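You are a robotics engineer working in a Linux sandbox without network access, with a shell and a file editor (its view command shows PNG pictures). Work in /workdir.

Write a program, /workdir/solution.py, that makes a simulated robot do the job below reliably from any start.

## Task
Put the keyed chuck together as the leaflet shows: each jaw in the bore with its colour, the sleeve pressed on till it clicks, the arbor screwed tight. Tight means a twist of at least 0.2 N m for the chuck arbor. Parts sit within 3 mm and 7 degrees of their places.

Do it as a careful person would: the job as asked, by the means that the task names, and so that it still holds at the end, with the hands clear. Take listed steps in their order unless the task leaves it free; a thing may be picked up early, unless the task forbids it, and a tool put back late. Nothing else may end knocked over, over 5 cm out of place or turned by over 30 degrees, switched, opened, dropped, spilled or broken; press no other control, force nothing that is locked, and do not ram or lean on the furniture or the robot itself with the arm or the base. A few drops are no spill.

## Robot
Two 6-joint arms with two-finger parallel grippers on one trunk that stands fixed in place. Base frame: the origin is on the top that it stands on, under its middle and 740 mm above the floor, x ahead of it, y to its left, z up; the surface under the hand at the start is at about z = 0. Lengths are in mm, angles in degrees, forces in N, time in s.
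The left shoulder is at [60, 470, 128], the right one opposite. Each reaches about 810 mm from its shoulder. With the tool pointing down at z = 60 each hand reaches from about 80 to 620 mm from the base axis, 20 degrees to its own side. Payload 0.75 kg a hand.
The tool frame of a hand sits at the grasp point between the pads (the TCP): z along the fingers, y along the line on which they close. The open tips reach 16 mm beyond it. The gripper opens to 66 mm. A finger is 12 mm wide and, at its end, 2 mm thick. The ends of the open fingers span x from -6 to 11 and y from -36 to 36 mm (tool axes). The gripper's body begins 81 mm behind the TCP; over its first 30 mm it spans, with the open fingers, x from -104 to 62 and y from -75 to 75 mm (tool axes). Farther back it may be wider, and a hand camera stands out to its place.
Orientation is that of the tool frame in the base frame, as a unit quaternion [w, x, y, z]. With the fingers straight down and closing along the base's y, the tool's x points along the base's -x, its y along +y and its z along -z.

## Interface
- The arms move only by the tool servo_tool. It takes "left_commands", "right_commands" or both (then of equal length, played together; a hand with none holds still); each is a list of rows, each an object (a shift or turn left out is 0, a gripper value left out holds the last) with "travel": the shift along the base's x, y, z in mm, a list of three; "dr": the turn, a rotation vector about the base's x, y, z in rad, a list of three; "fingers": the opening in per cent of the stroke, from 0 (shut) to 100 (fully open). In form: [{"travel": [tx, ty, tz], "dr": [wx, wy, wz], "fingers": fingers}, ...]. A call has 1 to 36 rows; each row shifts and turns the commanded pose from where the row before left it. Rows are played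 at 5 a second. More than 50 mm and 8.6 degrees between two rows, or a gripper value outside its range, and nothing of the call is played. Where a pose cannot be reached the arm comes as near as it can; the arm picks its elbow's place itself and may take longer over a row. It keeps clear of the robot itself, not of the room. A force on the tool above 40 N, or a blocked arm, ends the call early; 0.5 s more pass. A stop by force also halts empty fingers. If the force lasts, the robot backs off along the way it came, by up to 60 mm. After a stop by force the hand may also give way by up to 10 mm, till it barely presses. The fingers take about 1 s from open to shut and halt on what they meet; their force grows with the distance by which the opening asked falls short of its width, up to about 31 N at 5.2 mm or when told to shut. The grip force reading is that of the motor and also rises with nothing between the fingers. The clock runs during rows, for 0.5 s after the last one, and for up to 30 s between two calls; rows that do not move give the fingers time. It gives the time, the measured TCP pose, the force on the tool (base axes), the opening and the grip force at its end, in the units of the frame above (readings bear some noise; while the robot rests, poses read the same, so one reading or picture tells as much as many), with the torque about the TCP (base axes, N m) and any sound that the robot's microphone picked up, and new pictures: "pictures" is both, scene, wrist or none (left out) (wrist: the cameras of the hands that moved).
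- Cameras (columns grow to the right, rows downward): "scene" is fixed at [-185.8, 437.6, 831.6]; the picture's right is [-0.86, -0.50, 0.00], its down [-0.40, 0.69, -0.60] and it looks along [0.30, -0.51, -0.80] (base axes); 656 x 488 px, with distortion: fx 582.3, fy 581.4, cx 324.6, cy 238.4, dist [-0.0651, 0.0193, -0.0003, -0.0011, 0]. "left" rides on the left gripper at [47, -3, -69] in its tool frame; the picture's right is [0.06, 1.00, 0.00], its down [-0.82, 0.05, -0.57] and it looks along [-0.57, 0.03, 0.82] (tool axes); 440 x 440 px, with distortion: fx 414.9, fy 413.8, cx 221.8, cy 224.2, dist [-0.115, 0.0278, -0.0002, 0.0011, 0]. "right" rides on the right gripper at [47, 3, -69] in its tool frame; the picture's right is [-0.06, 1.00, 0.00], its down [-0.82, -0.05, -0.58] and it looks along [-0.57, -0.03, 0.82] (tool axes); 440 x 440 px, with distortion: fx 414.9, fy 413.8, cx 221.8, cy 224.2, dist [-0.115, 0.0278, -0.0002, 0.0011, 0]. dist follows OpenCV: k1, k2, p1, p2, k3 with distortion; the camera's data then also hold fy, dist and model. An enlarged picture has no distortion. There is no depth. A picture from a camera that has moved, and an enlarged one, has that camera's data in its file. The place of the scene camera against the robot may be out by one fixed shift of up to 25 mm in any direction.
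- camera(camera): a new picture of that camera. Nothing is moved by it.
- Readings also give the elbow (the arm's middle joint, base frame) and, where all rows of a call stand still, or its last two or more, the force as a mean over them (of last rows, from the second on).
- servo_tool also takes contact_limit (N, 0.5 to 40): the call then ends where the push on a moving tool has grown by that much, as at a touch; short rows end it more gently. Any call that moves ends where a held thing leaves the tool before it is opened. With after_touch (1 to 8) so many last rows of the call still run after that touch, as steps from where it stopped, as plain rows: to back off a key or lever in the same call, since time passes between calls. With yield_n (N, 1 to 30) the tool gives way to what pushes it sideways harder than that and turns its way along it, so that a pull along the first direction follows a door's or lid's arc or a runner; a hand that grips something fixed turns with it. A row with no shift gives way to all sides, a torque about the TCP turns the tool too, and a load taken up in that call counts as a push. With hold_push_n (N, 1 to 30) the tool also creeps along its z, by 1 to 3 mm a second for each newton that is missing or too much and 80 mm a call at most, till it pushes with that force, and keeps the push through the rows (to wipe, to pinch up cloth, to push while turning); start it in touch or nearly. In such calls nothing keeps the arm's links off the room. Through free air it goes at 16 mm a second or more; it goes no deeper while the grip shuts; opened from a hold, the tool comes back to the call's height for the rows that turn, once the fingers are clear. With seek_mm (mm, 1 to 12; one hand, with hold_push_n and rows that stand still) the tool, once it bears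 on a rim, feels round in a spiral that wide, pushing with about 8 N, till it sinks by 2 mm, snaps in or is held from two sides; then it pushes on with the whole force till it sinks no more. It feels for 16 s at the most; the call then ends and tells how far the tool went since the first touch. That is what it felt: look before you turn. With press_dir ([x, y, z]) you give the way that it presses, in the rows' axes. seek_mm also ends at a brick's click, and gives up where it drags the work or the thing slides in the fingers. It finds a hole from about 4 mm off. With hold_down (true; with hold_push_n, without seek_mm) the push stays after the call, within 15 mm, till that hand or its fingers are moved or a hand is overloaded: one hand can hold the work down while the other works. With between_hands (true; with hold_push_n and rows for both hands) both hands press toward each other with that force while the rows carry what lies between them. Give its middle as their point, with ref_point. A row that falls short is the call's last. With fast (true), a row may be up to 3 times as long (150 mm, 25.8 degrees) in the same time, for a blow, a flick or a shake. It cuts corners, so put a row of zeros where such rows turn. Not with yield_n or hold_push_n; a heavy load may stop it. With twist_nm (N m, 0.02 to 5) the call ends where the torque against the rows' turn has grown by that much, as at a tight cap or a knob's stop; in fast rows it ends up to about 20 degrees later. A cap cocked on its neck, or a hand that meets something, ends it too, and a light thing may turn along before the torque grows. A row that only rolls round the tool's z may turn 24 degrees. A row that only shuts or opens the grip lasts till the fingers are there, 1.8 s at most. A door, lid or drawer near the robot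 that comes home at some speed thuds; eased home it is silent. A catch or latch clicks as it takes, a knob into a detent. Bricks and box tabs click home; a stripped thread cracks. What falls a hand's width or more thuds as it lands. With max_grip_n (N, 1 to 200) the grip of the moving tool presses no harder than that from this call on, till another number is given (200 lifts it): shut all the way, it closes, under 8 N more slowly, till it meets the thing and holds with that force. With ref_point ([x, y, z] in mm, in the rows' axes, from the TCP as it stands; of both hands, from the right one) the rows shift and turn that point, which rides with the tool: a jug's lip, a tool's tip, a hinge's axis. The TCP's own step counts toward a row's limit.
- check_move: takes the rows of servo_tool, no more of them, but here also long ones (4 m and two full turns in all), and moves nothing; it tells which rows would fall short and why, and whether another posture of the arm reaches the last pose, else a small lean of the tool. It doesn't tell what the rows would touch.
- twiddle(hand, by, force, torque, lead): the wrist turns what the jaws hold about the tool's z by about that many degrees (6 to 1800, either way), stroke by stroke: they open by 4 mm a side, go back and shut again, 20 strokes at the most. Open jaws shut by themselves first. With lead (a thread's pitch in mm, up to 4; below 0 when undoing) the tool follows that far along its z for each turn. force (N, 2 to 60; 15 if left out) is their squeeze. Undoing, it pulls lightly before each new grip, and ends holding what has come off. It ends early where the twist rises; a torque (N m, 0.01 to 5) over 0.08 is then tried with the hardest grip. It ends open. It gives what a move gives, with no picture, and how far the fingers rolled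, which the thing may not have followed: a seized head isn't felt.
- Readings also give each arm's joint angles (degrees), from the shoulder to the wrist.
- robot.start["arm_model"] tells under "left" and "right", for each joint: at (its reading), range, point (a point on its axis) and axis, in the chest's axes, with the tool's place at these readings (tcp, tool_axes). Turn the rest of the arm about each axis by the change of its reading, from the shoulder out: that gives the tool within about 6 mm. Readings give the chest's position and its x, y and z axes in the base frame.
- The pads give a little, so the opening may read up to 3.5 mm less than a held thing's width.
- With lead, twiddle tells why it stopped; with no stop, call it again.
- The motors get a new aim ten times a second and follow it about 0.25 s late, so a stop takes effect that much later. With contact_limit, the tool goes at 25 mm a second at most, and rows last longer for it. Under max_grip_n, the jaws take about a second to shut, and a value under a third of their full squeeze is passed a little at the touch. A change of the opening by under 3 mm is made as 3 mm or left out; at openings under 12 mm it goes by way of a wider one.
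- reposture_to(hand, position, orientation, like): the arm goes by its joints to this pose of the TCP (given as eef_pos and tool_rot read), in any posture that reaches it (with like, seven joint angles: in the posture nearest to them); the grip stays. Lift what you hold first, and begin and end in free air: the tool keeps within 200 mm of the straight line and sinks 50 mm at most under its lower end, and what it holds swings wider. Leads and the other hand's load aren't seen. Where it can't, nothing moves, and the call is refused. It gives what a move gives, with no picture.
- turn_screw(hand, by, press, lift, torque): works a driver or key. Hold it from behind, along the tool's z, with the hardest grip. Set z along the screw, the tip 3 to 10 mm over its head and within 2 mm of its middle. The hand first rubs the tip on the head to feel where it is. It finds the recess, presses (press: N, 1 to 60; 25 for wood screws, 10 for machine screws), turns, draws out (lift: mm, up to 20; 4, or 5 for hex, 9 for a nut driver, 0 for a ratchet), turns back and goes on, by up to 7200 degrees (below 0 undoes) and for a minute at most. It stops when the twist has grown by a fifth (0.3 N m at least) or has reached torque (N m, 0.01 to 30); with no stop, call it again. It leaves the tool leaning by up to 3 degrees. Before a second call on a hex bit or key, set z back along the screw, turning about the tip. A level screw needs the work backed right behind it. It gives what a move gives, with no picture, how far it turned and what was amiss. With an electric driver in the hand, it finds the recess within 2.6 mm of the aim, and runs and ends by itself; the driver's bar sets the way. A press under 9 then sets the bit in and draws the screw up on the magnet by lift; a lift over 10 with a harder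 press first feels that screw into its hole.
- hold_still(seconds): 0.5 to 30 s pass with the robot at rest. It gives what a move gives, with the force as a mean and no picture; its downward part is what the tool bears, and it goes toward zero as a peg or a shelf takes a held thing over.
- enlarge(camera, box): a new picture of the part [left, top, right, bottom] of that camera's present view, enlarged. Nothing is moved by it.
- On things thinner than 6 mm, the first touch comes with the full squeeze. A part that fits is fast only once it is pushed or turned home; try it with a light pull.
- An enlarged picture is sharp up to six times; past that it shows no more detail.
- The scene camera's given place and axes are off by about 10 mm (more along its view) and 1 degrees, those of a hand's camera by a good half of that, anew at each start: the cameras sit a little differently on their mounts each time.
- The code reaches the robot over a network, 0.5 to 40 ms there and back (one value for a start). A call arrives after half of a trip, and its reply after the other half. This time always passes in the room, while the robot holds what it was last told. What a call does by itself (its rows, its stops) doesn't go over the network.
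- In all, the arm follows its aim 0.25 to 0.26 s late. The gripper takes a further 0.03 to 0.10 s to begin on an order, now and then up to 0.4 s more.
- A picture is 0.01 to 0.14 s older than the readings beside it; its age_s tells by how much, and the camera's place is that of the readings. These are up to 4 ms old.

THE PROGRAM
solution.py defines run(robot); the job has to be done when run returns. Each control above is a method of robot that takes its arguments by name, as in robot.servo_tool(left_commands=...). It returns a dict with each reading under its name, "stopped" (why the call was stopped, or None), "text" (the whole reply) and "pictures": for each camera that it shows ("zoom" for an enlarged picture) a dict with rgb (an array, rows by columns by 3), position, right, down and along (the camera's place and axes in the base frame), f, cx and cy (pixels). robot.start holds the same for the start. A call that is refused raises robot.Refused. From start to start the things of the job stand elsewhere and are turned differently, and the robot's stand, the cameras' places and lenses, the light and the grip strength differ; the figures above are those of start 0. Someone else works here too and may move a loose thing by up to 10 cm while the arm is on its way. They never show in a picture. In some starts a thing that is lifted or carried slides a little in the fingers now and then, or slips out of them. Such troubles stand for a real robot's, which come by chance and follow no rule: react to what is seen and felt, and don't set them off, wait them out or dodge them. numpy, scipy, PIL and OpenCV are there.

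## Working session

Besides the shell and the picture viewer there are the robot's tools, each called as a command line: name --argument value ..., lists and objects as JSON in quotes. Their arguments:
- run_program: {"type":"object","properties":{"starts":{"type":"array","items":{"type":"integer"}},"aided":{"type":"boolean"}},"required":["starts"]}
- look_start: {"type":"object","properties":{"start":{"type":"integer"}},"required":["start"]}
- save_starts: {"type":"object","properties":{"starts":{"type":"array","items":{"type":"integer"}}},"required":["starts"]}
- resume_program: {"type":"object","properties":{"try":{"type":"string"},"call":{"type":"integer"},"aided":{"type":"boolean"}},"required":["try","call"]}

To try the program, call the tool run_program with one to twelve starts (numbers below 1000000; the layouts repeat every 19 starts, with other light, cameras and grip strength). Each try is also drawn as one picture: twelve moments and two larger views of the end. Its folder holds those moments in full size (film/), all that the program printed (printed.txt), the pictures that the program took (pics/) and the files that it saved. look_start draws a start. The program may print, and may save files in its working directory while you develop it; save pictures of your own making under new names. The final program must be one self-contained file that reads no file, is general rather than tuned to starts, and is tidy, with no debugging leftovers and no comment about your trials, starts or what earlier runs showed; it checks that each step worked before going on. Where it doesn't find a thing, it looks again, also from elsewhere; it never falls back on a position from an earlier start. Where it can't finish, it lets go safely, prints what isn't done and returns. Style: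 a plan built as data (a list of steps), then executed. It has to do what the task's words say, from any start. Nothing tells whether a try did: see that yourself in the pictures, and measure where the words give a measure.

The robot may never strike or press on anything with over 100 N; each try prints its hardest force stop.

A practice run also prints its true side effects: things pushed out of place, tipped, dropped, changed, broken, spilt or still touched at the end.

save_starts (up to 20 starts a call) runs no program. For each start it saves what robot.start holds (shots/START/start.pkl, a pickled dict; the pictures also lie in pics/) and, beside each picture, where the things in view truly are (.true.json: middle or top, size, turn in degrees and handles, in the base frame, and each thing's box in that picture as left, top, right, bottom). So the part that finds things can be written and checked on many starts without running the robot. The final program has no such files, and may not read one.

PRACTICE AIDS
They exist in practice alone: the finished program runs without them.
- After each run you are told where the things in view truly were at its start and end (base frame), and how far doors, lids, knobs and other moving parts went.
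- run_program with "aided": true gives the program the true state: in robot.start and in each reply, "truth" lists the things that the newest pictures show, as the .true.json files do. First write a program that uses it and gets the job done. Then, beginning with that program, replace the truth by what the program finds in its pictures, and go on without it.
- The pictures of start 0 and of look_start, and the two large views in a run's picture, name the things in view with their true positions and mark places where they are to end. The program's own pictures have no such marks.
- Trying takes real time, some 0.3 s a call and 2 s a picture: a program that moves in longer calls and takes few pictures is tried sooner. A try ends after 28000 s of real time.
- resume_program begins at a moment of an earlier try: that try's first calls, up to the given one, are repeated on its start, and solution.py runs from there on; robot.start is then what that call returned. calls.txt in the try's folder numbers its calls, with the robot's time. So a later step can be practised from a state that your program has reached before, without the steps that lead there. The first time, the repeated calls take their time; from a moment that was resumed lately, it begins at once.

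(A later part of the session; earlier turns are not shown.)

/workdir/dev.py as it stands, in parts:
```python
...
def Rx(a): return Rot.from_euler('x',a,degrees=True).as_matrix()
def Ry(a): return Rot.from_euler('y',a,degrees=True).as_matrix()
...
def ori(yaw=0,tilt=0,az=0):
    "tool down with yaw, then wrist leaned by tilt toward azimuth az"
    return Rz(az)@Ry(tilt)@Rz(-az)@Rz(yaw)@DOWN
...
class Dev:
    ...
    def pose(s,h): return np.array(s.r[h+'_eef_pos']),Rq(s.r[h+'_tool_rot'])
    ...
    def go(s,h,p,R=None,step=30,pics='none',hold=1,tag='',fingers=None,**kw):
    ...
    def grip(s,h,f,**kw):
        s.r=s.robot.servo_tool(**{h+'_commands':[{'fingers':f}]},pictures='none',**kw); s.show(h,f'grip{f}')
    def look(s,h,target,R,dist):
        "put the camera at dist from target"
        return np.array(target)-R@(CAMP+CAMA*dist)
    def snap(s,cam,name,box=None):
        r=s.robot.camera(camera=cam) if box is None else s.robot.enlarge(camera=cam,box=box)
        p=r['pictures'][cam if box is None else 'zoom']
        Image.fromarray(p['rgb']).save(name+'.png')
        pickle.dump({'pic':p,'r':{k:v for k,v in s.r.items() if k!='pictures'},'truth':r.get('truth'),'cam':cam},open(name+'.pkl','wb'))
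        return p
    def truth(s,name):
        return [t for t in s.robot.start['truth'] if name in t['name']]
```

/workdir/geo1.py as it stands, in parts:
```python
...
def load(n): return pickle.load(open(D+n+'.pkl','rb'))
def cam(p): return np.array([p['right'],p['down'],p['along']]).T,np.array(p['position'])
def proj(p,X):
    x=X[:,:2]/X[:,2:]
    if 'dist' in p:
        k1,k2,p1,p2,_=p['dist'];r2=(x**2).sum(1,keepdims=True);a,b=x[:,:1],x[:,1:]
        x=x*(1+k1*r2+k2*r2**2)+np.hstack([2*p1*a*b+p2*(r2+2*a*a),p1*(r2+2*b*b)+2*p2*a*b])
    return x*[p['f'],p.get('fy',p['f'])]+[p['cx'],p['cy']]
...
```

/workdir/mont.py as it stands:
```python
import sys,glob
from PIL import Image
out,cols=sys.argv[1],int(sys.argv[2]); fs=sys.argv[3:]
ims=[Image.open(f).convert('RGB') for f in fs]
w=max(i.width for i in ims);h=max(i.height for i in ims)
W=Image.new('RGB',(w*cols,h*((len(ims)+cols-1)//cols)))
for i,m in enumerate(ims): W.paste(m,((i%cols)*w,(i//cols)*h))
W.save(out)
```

View /workdir/runs/008_start17/film.png

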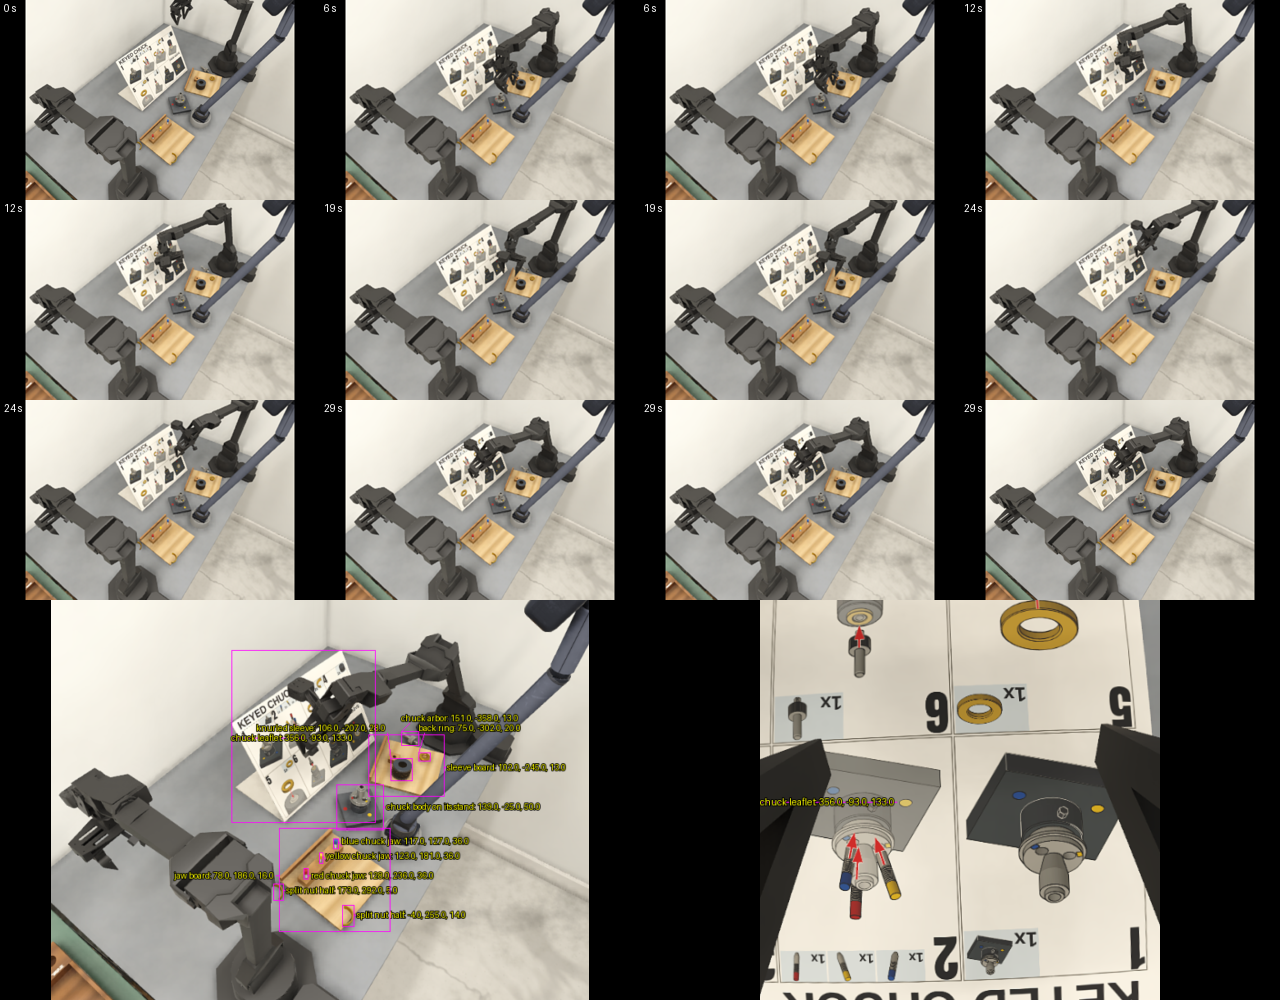

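```bash
cd /workdir; cat > geo2.py <<'E'
# shape calibration tool (dev only): joint fit of lathe parameters and per-view poses
import pickle,numpy as np,cv2
from scipy.optimize import least_squares
from scipy.spatial.transform import Rotation as Rot
from geo1 import proj,cam
def T_(R=np.eye(3),t=(0,0,0)):
    T=np.eye(4);T[:3,:3]=R;T[:3,3]=t;return T
def ex(v): return T_(Rot.from_rotvec(v[:3]).as_matrix(),v[3:6])
def ap(T,P): return P@T[:3,:3].T+T[:3,3]
def Rz(a): return Rot.from_euler('z',a,degrees=True).as_matrix()
def circle(r,z,n=60,c=(0,0),a0=0,a1=360):
    a=np.radians(np.linspace(a0,a1,n,endpoint=False)+(a1-a0)/n/2)
    return np.c_[c[0]+r*np.cos(a),c[1]+r*np.sin(a),np.full(n,z)],np.c_[-np.sin(a),np.cos(a),0*a]
def line(a,b,n=20):
    a,b=np.array(a,float),np.array(b,float);s=(np.arange(n)+.5)[:,None]/n
    return a+s*(b-a),np.tile((b-a)/np.linalg.norm(b-a),(n,1))
def sil(r0,z0,r1,z1,eye,n=10):
    k=(r1-r0)/(z1-z0);rho=np.hypot(*eye[:2]);c=np.clip((r0+k*(eye[2]-z0))/rho,-1,1);a=np.arctan2(eye[1],eye[0]);o=[]
    for s in(1,-1):
        u=a+s*np.arccos(c);o.append(line([r0*np.cos(u),r0*np.sin(u),z0],[r1*np.cos(u),r1*np.sin(u),z1],n))
    return np.vstack([x[0] for x in o]),np.vstack([x[1] for x in o])
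def lathe_inside(prof):
    prof=np.array(prof,float);z0=prof[:,1].min()-1
    m=np.zeros((int((prof[:,1].max()-z0+1)*10),int(prof[:,0].max()*20+40)),np.uint8);w=m.shape[1]//2
    for s in(1,-1): cv2.fillPoly(m,[np.int32(np.c_[w+s*prof[:,0]*10,(prof[:,1]-z0)*10].round())],1)
    m=cv2.erode(m,np.ones((5,5),np.uint8))
    def f(P):
        r=np.clip((np.hypot(P[...,0],P[...,1])*10).astype(int)+w,0,m.shape[1]-1);z=np.clip(((P[...,2]-z0)*10).astype(int),0,m.shape[0]-1)
        return m[z,r]>0
    return f
def visible(P,eye,ins):
    d=eye-P;d/=np.linalg.norm(d,axis=1,keepdims=True)
    Q=P[:,None]+d[:,None]*np.r_[np.arange(.3,5,.2),np.arange(5,110,.7)][None,:,None]
    v=np.ones(len(P),bool)
    for f in ins: v&=~f(Q).any(1)
    return v
def search(p,uv,n,rng,thr=.03):
    if 'L' not in p: p['L']=cv2.GaussianBlur(np.log(p['rgb'].astype(np.float32)+25),(0,0),.7)
    s=np.arange(-rng-1,rng+1.01,.5);t=np.c_[-n[:,1],n[:,0]];I=0
    for k in(-2,-1,0,1,2):
        Q=(uv[:,None]+n[:,None]*s[None,:,None]+k*t[:,None]).astype(np.float32)
        I=I+cv2.remap(p['L'],Q[...,0],Q[...,1],cv2.INTER_LINEAR,borderMode=cv2.BORDER_REPLICATE)/5
    g=np.linalg.norm(I[:,2:]-I[:,:-2],axis=2);s=s[1:-1]
    pk=(g[:,1:-1]>=g[:,2:])&(g[:,1:-1]>=g[:,:-2]);w=np.sqrt(g[:,1:-1])*pk*np.exp(-(s[1:-1]/rng)**2*1.5)
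    j=w.argmax(1)+1;i=np.arange(len(j));a,b,c=g[i,j-1],g[i,j],g[i,j+1]
    return s[j]+.25*(a-c)/np.minimum(a-2*b+c,-1e-6).clip(None,-1e-6),(b>thr)&(w.max(1)>0)
def calibrate(groups,Ts,model,par,free,sched=(8,5,3,2,2),prior=None,masks=None):
    "groups: list of lists of pics sharing one camera pose; Ts: object->camera"
    Ts=[T.copy() for T in Ts];par=dict(par)
    for rng in sched:
        obs=[]
        for gi,(g,T) in enumerate(zip(groups,Ts)):
            eye=np.linalg.inv(T)[:3,3];els,ins=model(par,eye)
            P=np.vstack([e[0] for e in els]);Dn=np.vstack([e[1] for e in els]);v=visible(P,eye,ins)
            for p in g:
                uv=proj(p,ap(T,P));t=proj(p,ap(T,P+.01*Dn))-uv;t/=np.linalg.norm(t,axis=1,keepdims=True)+1e-12;n=np.c_[-t[:,1],t[:,0]]
                H,W=p['rgb'].shape[:2];ok=v&(uv>4).all(1)&(uv<[W-4,H-4]).all(1)
                d,good=search(p,uv,n,max(2,rng*min(1,p['f']/1000)));ok&=good
                obs.append((gi,p,ok,(uv+n*d[:,None])[ok],n[ok]))
        def res(x):
            q=dict(par);q.update(zip(free,x[:len(free)]));out=[];cache={}
            for gi,p,ok,uv,n in obs:
                if gi not in cache:
                    T=Ts[gi]@ex(x[len(free)+6*gi:][:6]);els,_=model(q,np.linalg.inv(Ts[gi])[:3,3],False)
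                    cache[gi]=ap(T,np.vstack([e[0] for e in els]))
                out.append(((proj(p,cache[gi][ok])-uv)*n).sum(1))
            out.append(x[len(free):]*np.tile([1,1,1,.01,.01,.01],len(Ts)));out.append(.1*(x[:len(free)]-[par[k] for k in free]))
            return np.concatenate(out)
        r=least_squares(res,np.r_[[par[k] for k in free],np.zeros(6*len(Ts))],loss='cauchy',f_scale=rng/4,max_nfev=12,x_scale='jac')
        par.update(zip(free,r.x));Ts=[T@ex(r.x[len(free)+6*i:][:6]) for i,T in enumerate(Ts)]
    print({k:round(float(par[k]),2) for k in free},'med',np.median(abs(r.fun)).round(2))
    return par,Ts
def overlay(p,T,model,par,sc=2):
    eye=np.linalg.inv(T)[:3,3];els,ins=model(par,eye);P=np.vstack([e[0] for e in els]);v=visible(P,eye,ins)
    im=cv2.resize(p['rgb'],None,fx=sc,fy=sc,interpolation=cv2.INTER_CUBIC)
    for u in (proj(p,ap(T,P[v]))+.5)*sc-.5: cv2.circle(im,tuple(np.int32(u*16)),16,(0,255,0),-1,cv2.LINE_AA,4)
    return im
def sheet(ims,cols,fn):
    h=max(i.shape[0] for i in ims);w=max(i.shape[1] for i in ims)
    W=np.zeros((h*((len(ims)+cols-1)//cols),w*cols,3),np.uint8)
    for i,m in enumerate(ims): W[i//cols*h:,i%cols*w:][:m.shape[0],:m.shape[1]]=m
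    cv2.imwrite(fn,W[...,::-1])
E
cat > geo3.py <<'E'
from geo2 import *
from geo1 import load
obs={0:dict(rs=[370.3,311],yd=[310.4,36],ys=[295.7,107],bs=[157.1,274.1],bd=[106.2,285]),
1:dict(rs=[338.6,335.7],ys=[263.3,131.3],bs=[118.9,298]),
2:dict(yd=[397.3,94.8],ys=[380.6,206.8],bd=[79.3,61.6],bs=[175.9,189.7]),
3:dict(rs=[145.6,394.6],bd=[204.3,37.8],bs=[275.3,245.6]),
4:dict(rd=[35.3,65.7],rs=[120,285.2],bd=[385.1,86.6],bs=[330.8,289.9]),
5:dict(rs=[168,353],yd=[384,145.9],ys=[355.3,294],bs=[211.6,220.3])}
obs0={0:dict(rd=[288.7,245.7]),1:dict(yd=[241.4,127.7]),3:dict(rd=[146.3,229.2]),5:dict(bd=[195.6,127.9])}
G=[[load(f'b{i}')['pic'],load(f'b{i}z')['pic']] for i in range(6)]
Tb=T_(Rz(-43),[139,-25,0]);Ts=[np.linalg.inv(T_(*cam(g[0])))@Tb for g in G]
A=dict(r=90,y=210,b=330)
def res(x):
    o=[]
    for i in range(6):
        T=Ts[i]@ex(x[3+6*i:][:6])
        for p,ob in((G[i][1],obs[i]),(G[i][0],obs0.get(i,{}))):
            for k,uv in ob.items():
                r,z=(x[0],16) if k[1]=='d' else x[1:3];a=np.radians(A[k[0]])
                o+=list(proj(p,ap(T,np.array([[r*np.cos(a),r*np.sin(a),z]])))[0]-uv)
        o+=list(x[3+6*i:][:6]*[5,5,5,.05,.05,.05])
    return np.array(o)
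r=least_squares(res,np.r_[42,21,60,np.zeros(36)]);print(r.x[:3],abs(r.fun).max())
Ts=[T@ex(r.x[3+6*i:][:6]) for i,T in enumerate(Ts)]
par=dict(zs=16,Rd=r.x[0],rd=5.75,Rs=r.x[1],zc=r.x[2],sa=2.5,sb=3.25,rc=24.5,rf=27.3,zf=r.x[2]-4,zf2=r.x[2]-8,rp=12,zp=95,rg=7.85,zg=100.5,rh=5.2,rn=7.5,zn=83,rk=25,zk=40)
def model(q,eye,ins=True):
    g=type('o',(),q);E=[]
    c=np.array([[55,50],[-55,50],[-55,-50],[55,-50]])
    for i in range(4):
        E.append(line([*c[i],g.zs],[*c[i-1],g.zs]));E.append(line([*c[i],0],[*c[i-1],0]))
    for a in(90,210,330):
        R=Rz(a);E.append(circle(g.rd,g.zs,16,(R@[g.Rd,0,0])[:2]))
        s=[R@[g.Rs+u*g.sa,v*g.sb,g.zc] for u,v in((1,1),(1,-1),(-1,-1),(-1,1))]
        E+=[line(s[i],s[i-1],4) for i in range(4)]
    E+=[circle(g.rc,g.zc),circle(g.rf,g.zf),circle(g.rf,g.zf2),circle(g.rp,g.zp,40),circle(g.rg,g.zg,30),circle(g.rh,g.zg,30),circle(g.rk,g.zk),circle(g.rn,g.zc,20),sil(g.rp,g.zn,g.rp,g.zp,eye),sil(g.rn,g.zc,g.rp,g.zn,eye),sil(g.rk,g.zs,g.rk,g.zk,eye)]
    I=[lathe_inside([(0,g.zs),(g.rk,g.zs),(g.rk,g.zk),(20,g.zk),(20,g.zf2),(g.rf,g.zf2),(g.rf,g.zf),(g.rc,g.zf),(g.rc,g.zc),(g.rn,g.zc),(g.rp,g.zn),(g.rp,g.zp),(g.rg,g.zp),(g.rg,g.zg),(0,g.zg)]),lambda P:(abs(P[...,0])<54.8)&(abs(P[...,1])<49.8)&(P[...,2]<g.zs-.2)] if ins else None
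    return E,I
if __name__=='__main__':
    par,Ts=calibrate(G,Ts,model,par,['zs','Rd','rd','Rs','zc','sa','sb'],(12,8,5))
    par,Ts=calibrate(G,Ts,model,par,list(par),(12,8,5,3,2))
    sheet([overlay(g[1],T,model,par,1.5) for g,T in zip(G,Ts)],3,'tmp/a.png')
    for g,T in zip(G,Ts):
        Tw=T_(*cam(g[0]))@T; print(Tw[:3,3].round(1),ap(Tw,np.array([[0,0,60.]])).round(1),np.degrees(Rot.from_matrix(Tw[:3,:3]@Rz(43)).as_rotvec()).round(1))
    pickle.dump((par,Ts),open('tmp/body.pkl','wb'))
E
time python3 geo3.py
```

```text
[41.24988221 23.26433523 60.20072455] 0.7472677299784115
{'zs': 15.09, 'Rd': 39.77, 'rd': 5.62, 'Rs': 22.33, 'zc': 59.31, 'sa': 2.27, 'sb': 3.22} med 0.65
{'zs': 14.45, 'Rd': 39.78, 'rd': 5.63, 'Rs': 22.43, 'zc': 57.29, 'sa': 2.26, 'sb': 3.26, 'rc': 24.84, 'rf': 27.95, 'zf': 52.03, 'zf2': 49.32, 'rp': 12.15, 'zp': 91.77, 'rg': 7.98, 'zg': 96.55, 'rh': 5.18, 'rn': 7.71, 'zn': 75.33, 'rk': 25.35, 'zk': 40.14} med 0.38
[127.  -24.4  15.5] [[131.5 -25.6  75.3]] [ 1.1  4.3 -0.1]
[126.1 -28.8  10.9] [[130.6 -29.1  70.7]] [ 0.3  4.3 -0.4]
[126.2 -27.   11.5] [[130.6 -27.5  71.3]] [ 0.5  4.1 -0.5]
[131.7 -20.4  20.8] [[135.7 -22.   80.6]] [ 1.6  3.8 -0.6]
[132.9 -22.5  21.1] [[136.8 -24.3  80.9]] [ 1.7  3.7 -0.1]
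[133.1 -23.7  13.4] [[137.  -24.7  73.2]] [ 1.   3.7 -1.3]
real	0m29.768s
user	0m34.624s
sys	0m0.320s
```

View /workdir/tmp/a.png

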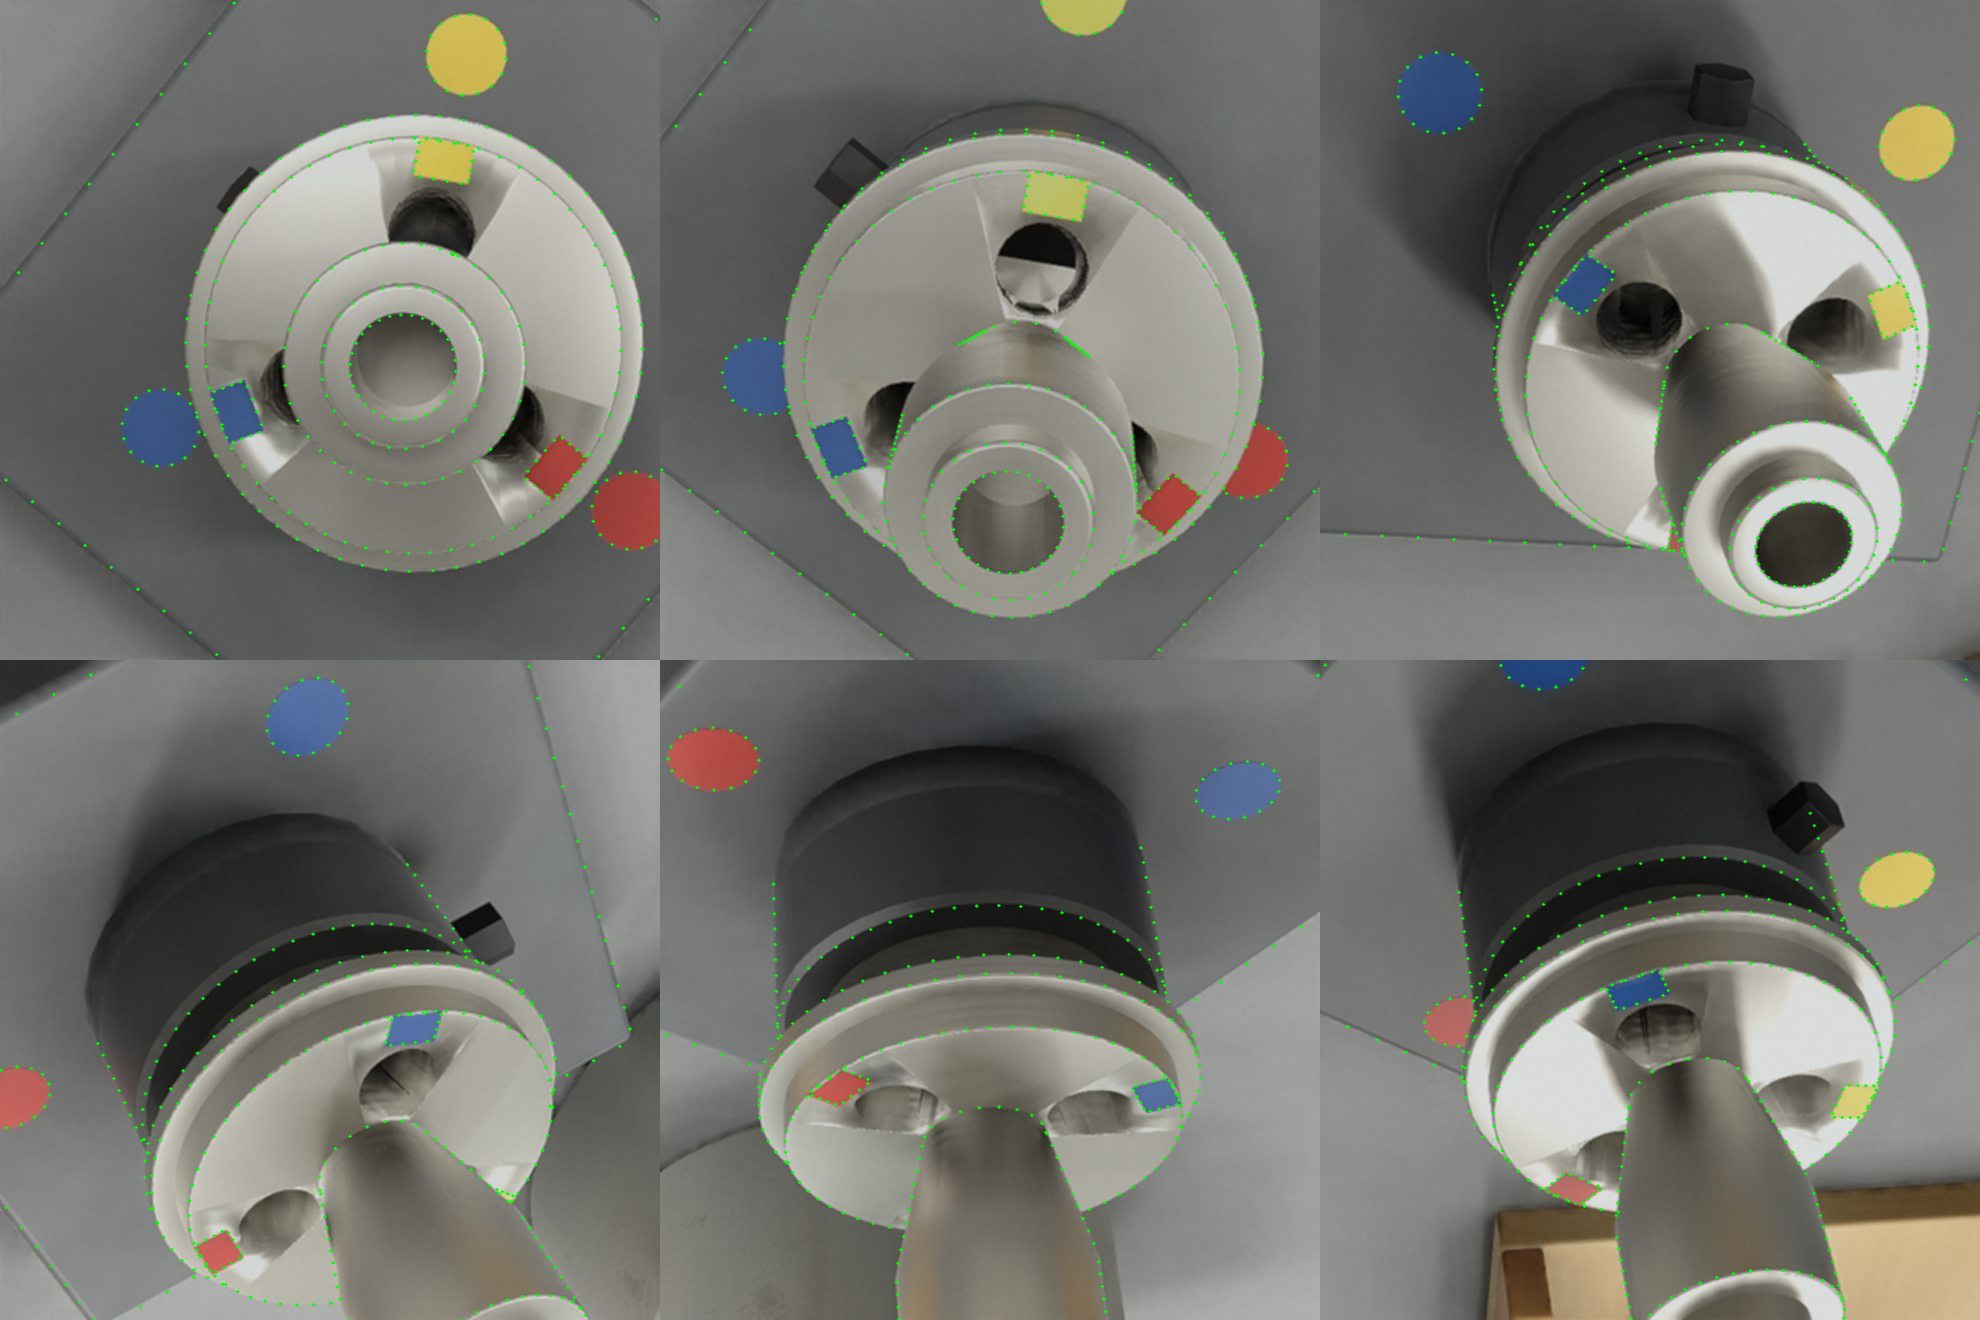

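```bash
cd /workdir
cat >> dev.py <<'E'
def ik(h,p,R):
    s=1 if h=='right' else -1
    w=np.array(p)-199.7*R[:,2]-[60,-470*s,128]
    az=np.degrees(np.arctan2(w[1],w[0]));r=np.hypot(w[0],w[1]);L=np.linalg.norm(w)
    ca=(305.94**2+L*L-300**2)/(2*305.94*L);cb=(300**2+L*L-305.94**2)/(2*300*L)
    if max(abs(ca),abs(cb))>1: return None
    e=np.degrees(np.arctan2(r,w[2]));q2=e-np.degrees(np.arccos(ca))-11.31;f=e+np.degrees(np.arccos(cb))
    M=(Rz(az)@Ry(f)).T@R;a,b,c=Rot.from_matrix(M).as_euler('ZYZ',degrees=True)
    if abs(a)>90: a,b,c=a-180*np.sign(a),-b,c-180*np.sign(c)
    return np.array([s*az,q2,f-q2,s*a,b,s*c])
def ok(h,p,R):
    q=ik(h,p,R)
    return q is not None and q[0]<74.5 and 5<q[2]<150 and -100<q[4]<122 and abs(q[5])<170
E
cat > solution.py <<'E'
import sys; sys.path.insert(0,'/workdir')
from dev import *
def run(robot):
    d=Dev(robot)
    def tour(h,name,c,size,n=4):
        sg=1 if h=='right' else -1
        k=0
        for yaw,tilt,az in [(0,33,0),(20,15,0),(60,20,-30),(110,15,-60),(150,10,-40),(180,15,0)]:
            R=ori(yaw*sg,tilt,az*sg);dist=190; p=d.look(h,c+np.array([-5,0,12]),R,dist)
            if not ok(h,p,R) or p[2]<95 or p[0]>270: continue
            d.go(h,p,R,hold=3); d.snap(h,f'{name}{k}'); w=max(74,size*415/dist); d.snap(h,f'{name}{k}z',[int(x) for x in(222-w/2,224-w/2,222+w/2,224+w/2)]); k+=1
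        d.go(h,[220,-220*sg,200],ori(60*sg,10))
    d.go('right',[220,-220,230],ori());d.go('left',[220,220,230],ori())
    for n,s in(('sleeve',95),('ring',60),('arbor',95)): tour('right',n,d.truth(n)[0]['centre'],s)
    tour('left','half',d.truth('half')[0]['centre'],80)
    tour('left','jaw',d.truth('yellow')[0]['centre'],70)
    # gripper seen by the other hand
    d.go('right',[230,-100,190],ori(0),hold=3)
    R=Rx(-55)@ori(-90);d.go('left',[230,170,215],R,hold=3)
    d.snap('left','g0');d.snap('right','f66')
    d.go('right',[230,-100,190],ori(90),hold=3);d.snap('left','g1')
    d.grip('right',0);d.snap('left','g2');d.snap('right','f0')
    d.snap('left','g2z',[150,100,290,240])
    d.go('right',[230,-100,190],ori(0),hold=3);d.snap('left','g3z',[150,100,290,240])
    d.go('left',[220,220,230],ori())
    d.grip('right',50);d.snap('right','f33');d.grip('right',0)
    c=np.array(d.truth('body')[0]['centre'])
    d.go('right',[c[0]+10,c[1]-70,150],ori(0,8))
    d.go('right',[c[0]+10,c[1]-70,70],ori(0,8))
    d.go('right',[c[0]+10,c[1]+5,70],ori(0,8),step=5,contact_limit=25,pics='scene')
    d.go('right',[c[0]+10,c[1]-70,70],ori(0,8))
E
```

```text
(no output)
```

run_program --starts '[12]' --aided true

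```text
start 12: the program ran to its end; ended at 109 s after 93 calls; force stops 0; side effects: none; picture: runs/009_start12/film.png
truly, at the start (base frame, mm): chuck body on its stand middle [188.0, 10.0, 50.0], turned -9.0 degrees; red chuck jaw middle [210.0, 253.0, 36.0], turned -83.0 degrees; yellow chuck jaw middle [217.0, 198.0, 36.0], turned -83.0 degrees; blue chuck jaw middle [223.0, 143.0, 36.0], turned -83.0 degrees; split nut half middle [98.0, 167.0, 14.0], turned -23.0 degrees; split nut half middle [131.0, 289.0, 11.0], turned 112.0 degrees; back ring middle [116.0, -224.0, 20.0], turned -92.0 degrees; knurled sleeve middle [175.0, -118.0, 28.0], turned 173.0 degrees; chuck arbor middle [216.0, -288.0, 14.0], turned -97.0 degrees; chuck leaflet middle [401.0, -13.0, 133.0], turned -92.0 degrees; jaw board middle [172.0, 193.0, 16.0], turned -83.0 degrees; sleeve board middle [158.0, -178.0, 13.0], turned -92.0 degrees
truly, at the end (base frame, mm): chuck body on its stand middle [188.0, 10.0, 50.0], turned -9.0 degrees; red chuck jaw middle [210.0, 253.0, 36.0], turned -83.0 degrees; yellow chuck jaw middle [217.0, 198.0, 36.0], turned -83.0 degrees; blue chuck jaw middle [223.0, 143.0, 36.0], turned -83.0 degrees; split nut half middle [98.0, 167.0, 14.0], turned -23.0 degrees; split nut half middle [131.0, 289.0, 11.0], turned 112.0 degrees; back ring middle [116.0, -224.0, 20.0], turned -92.0 degrees; knurled sleeve middle [175.0, -118.0, 28.0], turned 173.0 degrees; chuck arbor middle [216.0, -288.0, 14.0], turned -97.0 degrees; sleeve board middle [158.0, -178.0, 13.0], turned -92.0 degrees; chuck leaflet middle [401.0, -13.0, 133.0], turned -92.0 degrees; jaw board middle [172.0, 193.0, 16.0], turned -83.0 degrees
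```

```bash
cd /workdir; D=$(ls -d runs/* | tail -1); tail -14 $D/out.txt; ls $D/*z.png | xargs -n1 basename | tr '\n' ' '; python3 mont.py tmp/a.png 4 $D/g?.png $D/g?z.png $D/f[0-9]*.png;  python3 mont.py tmp/b.png 5 $D/{sleeve,ring,arbor,half,jaw}?z.png
```

```text
 t 78.0 p [240.3 273.1 123.2] err [-2.9 -0.2  7. ] [0.5 2.  0. ] F [8.2, -5.7, 1.3] w 66.0 0.1 q1 35.8  
 t 80.5 p [218.9 223.7 207.4] err [-1.1  3.7  7.4] [-0.4  0.9  0.4] F [-5.5, 6.4, -5.0] w 66.0 0.0 q1 51.2  
 t 83.3 p [ 228.7 -103.9  190.4] err [-1.3 -3.9  0.4] [-0.5 -0.3  0.1] F [-5.4, -11.9, -5.0] w 66.0 0.0 q1 65.5  
 t 86.2 p [228.1 169.5 220.8] err [-1.9 -0.5  5.8] [ 0.1  1.3 -1.1] F [5.4, -2.6, 2.4] w 66.0 0.1 q1 38.3  
 t 90.1 p [ 228.7 -102.2  189.5] err [-1.3 -2.2 -0.5] [-0.2  0.8  0. ] F [-4.4, -9.7, -4.1] w 66.0 0.2 q1 65.0  
grip0 t 91.9 p [ 229.  -102.1  189.5] err [-1.  -2.1 -0.5] [-0.2  0.8  0.1] F [-2.9, -4.9, -0.1] w 0.0 24.0 q1 65.0  
 t 95.9 p [ 229.7 -102.1  189.5] err [-0.3 -2.1 -0.5] [-0.6 -0.3  0.5] F [-3.2, -5.1, -2.4] w 0.0 22.8 q1 65.5  
 t 99.5 p [218.6 220.8 238.3] err [-1.4  0.8  8.3] [-0.3 -0.3  0.3] F [-4.8, 6.8, -5.2] w 66.0 0.1 q1 57.6  
grip50 t 100.6 p [ 229.8 -101.7  189.6] err [-0.2 -1.7 -0.4] [-0.5 -0.3  0.1] F [1.1, 1.9, 2.7] w 33.0 0.0 q1 65.5  
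grip0 t 102.0 p [ 229.8 -101.6  189.5] err [-0.2 -1.6 -0.5] [-0.5 -0.3  0.1] F [1.2, 1.8, 2.0] w 0.0 23.8 q1 65.5  
 t 103.4 p [197.6 -64.5 149. ] err [-0.4 -4.5 -1. ] [-0.6 -0.5  0. ] F [-3.9, -12.6, -3.4] w 0.0 23.3 q1 68.1  
 t 104.8 p [197.9 -64.2  74.6] err [-0.1 -4.2  4.6] [ 0. -1.  0.] F [0.5, 1.3, 4.6] w 0.0 23.5 q1 68.2  
 t 107.5 p [198.4 -23.6  70.3] err [  0.4 -38.6   0.3] [-1.  -0.5  1.1] F [4.3, 9.7, 5.7] w 0.0 23.5 q1 69.9 stopped in row 11 (right hand): the force on the tool changed by as much as was asked; the commanded pose now lies on the row's line, as far along as the tool got ["stopped in row 11 (right hand): the force on the tool changed by as much as was asked; the commanded pose now lies on the row's line, as far along as the tool got"]
 t 108.7 p [195.9 -60.5  64.3] err [-2.1 -0.5 -5.7] [-0.5  0.1 -1. ] F [5.0, 15.2, -1.6] w 0.0 23.7 q1 68.2  
arbor0z.png arbor1z.png arbor2z.png g2z.png g3z.png half0z.png half1z.png half2z.png jaw0z.png jaw1z.png jaw2z.png jaw3z.png ring0z.png ring1z.png ring2z.png ring3z.png ring4z.png ring5z.png sleeve0z.png sleeve1z.png sleeve2z.png sleeve3z.png sleeve4z.png sleeve5z.png 
```

View /workdir/tmp/a.png

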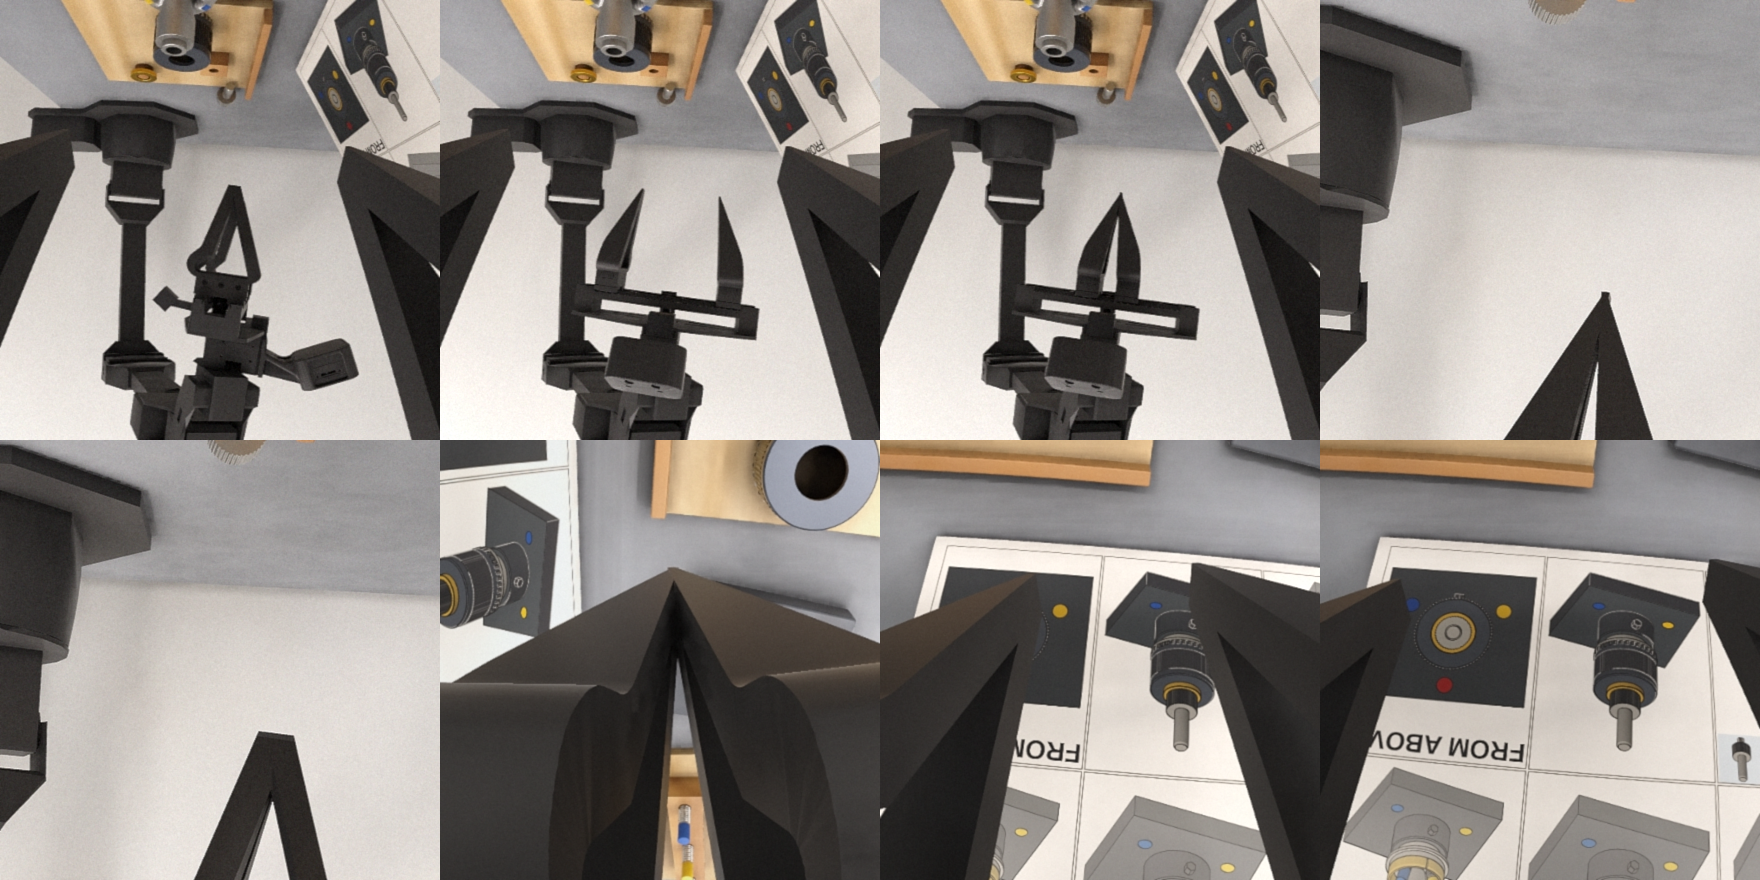

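View /workdir/tmp/b.png

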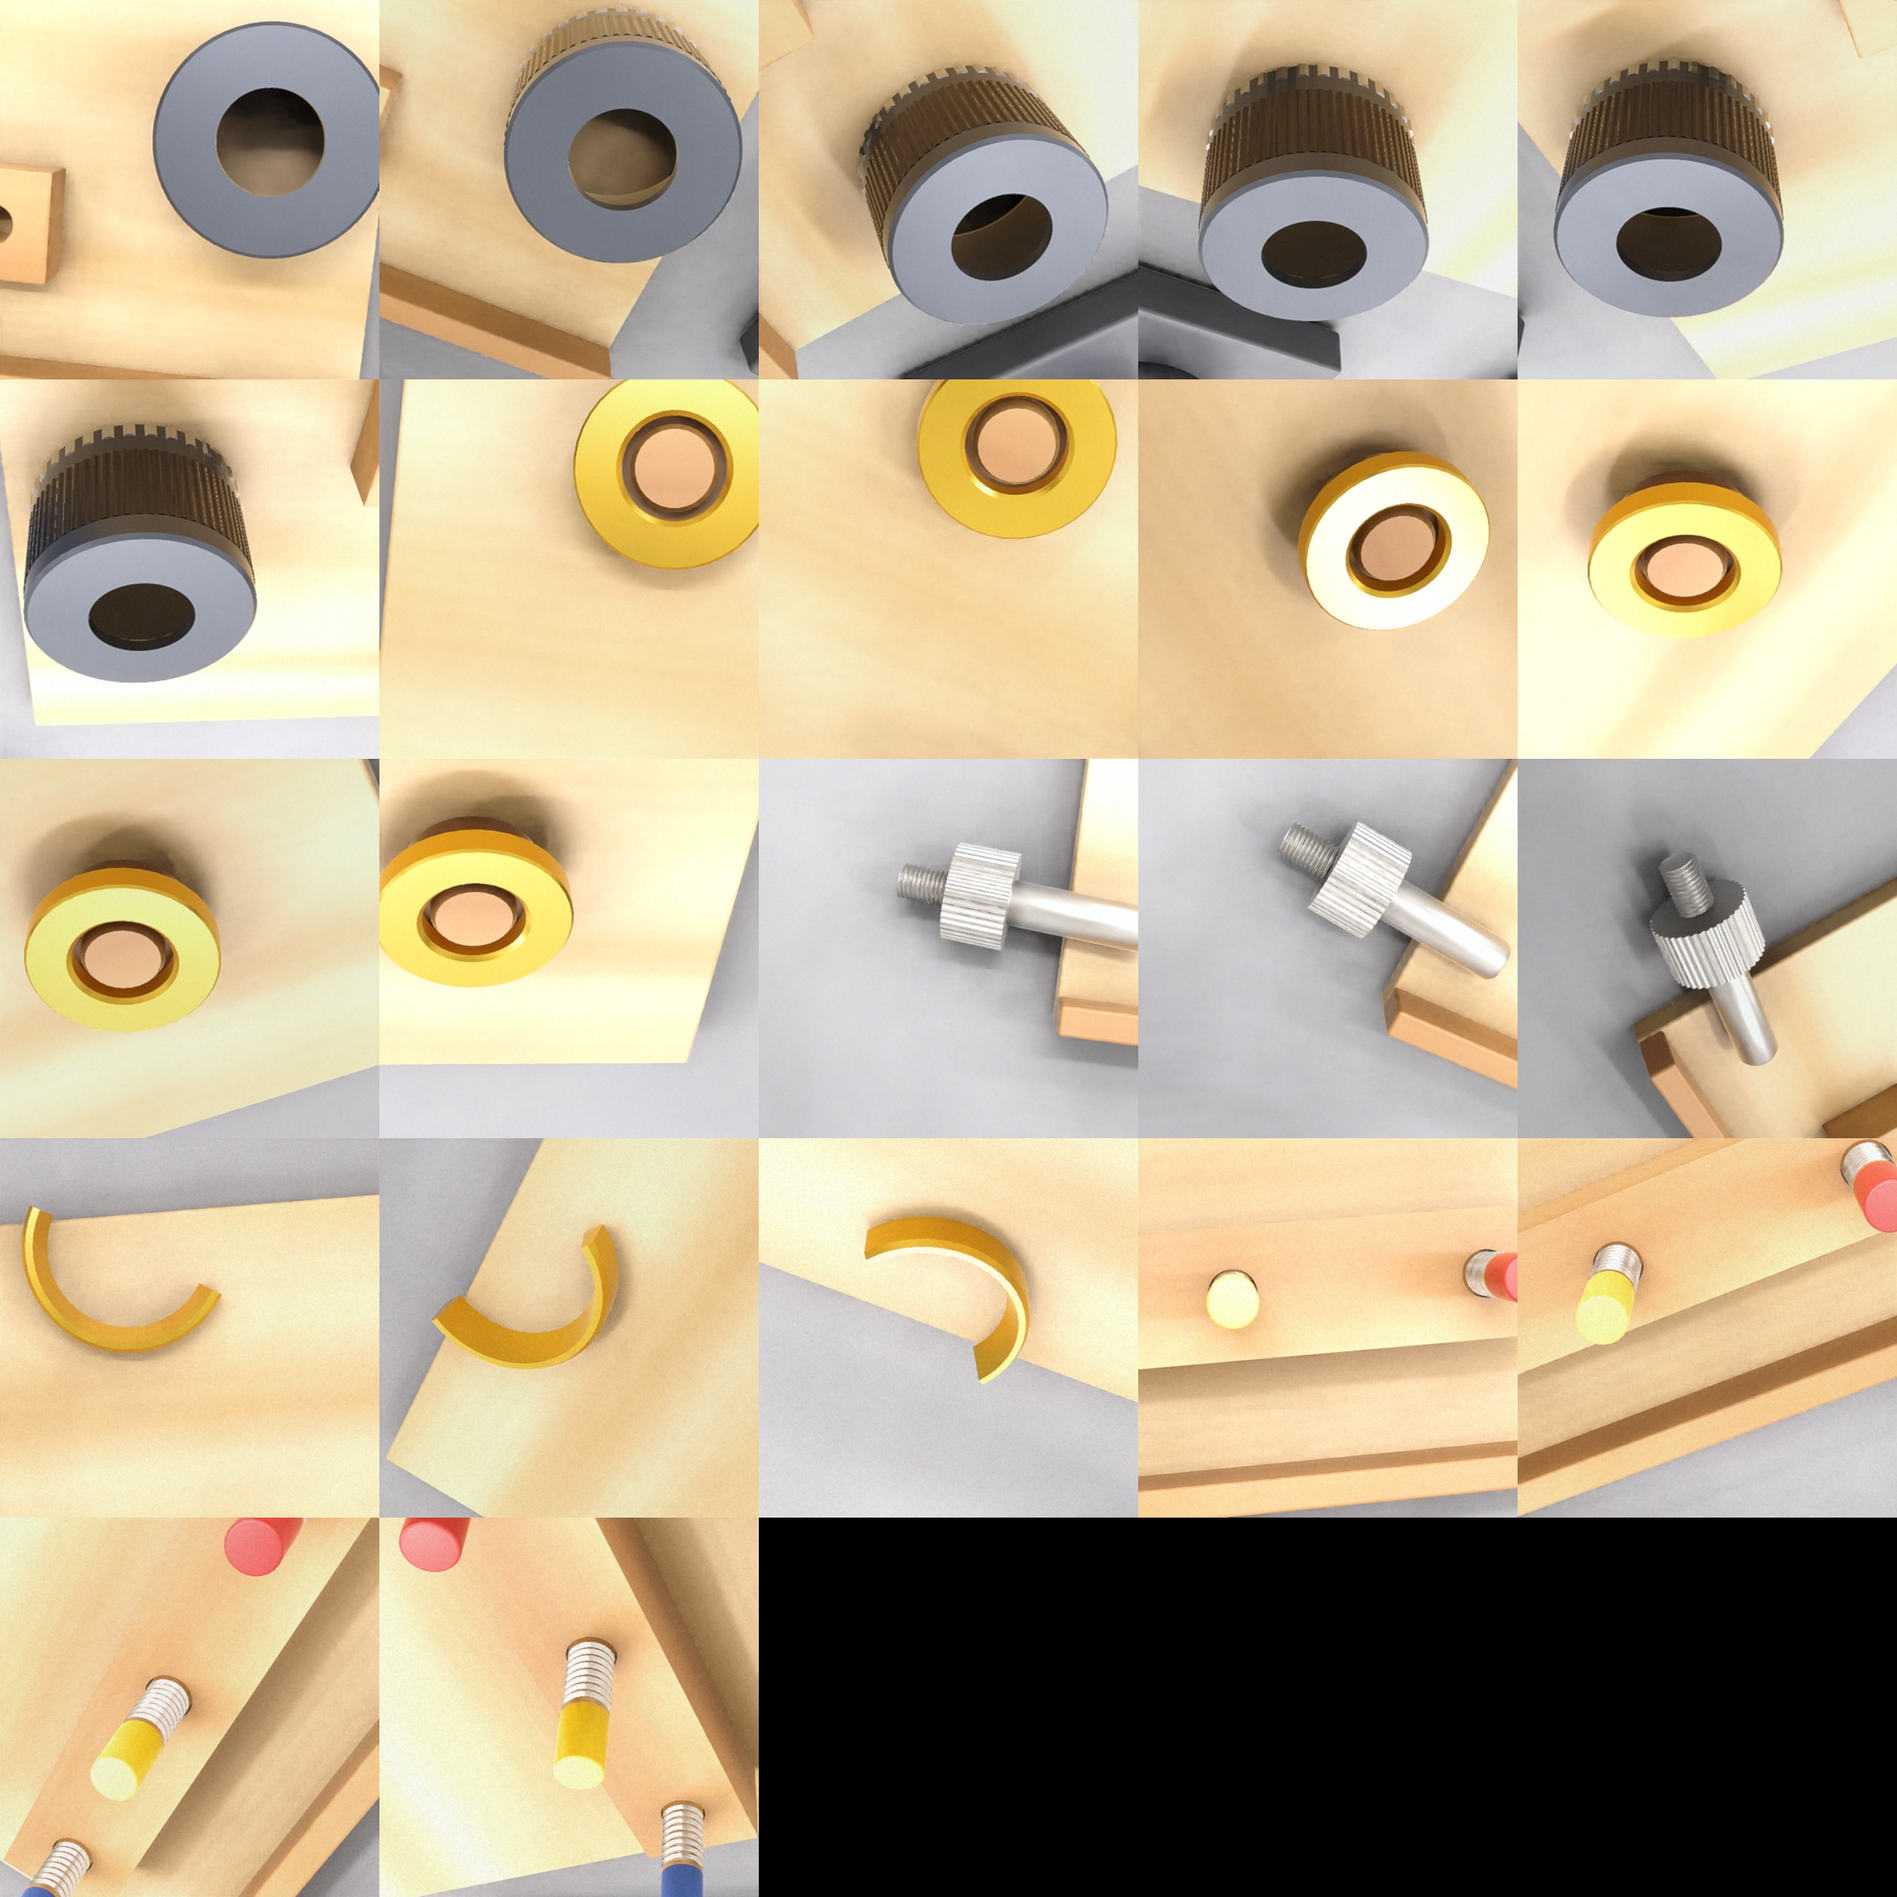

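```bash
cd /workdir
cat > solution.py <<'E'
import sys; sys.path.insert(0,'/workdir')
from dev import *
def run(robot):
    d=Dev(robot); h='right'
    c=np.array(d.truth('body')[0]['centre'])
    d.go('right',[220,-120,230],ori())
    R=ori(0,25)
    d.go(h,[c[0]+25,c[1],160],R,hold=3);d.snap(h,'a0')
    d.go(h,[c[0]-5,c[1],95],R,hold=3,step=10);d.snap(h,'a1')
    d.grip(h,0);d.snap(h,'a2')
    for i in range(6):
        d.go(h,d.cmd[h][0]+[8,0,0],step=4,pics='none')
    d.snap('scene','s1')
    d.go(h,d.pose(h)[0],step=4)
    for i in range(4):
        d.go(h,d.cmd[h][0]+[0,0,8],step=4,pics='none')
    d.snap('scene','s2');d.snap(h,'a3')
    d.go(h,d.cmd[h][0]-[0,0,28],step=4,pics='none')
    d.grip(h,100)
E
```

```text
(no output)
```

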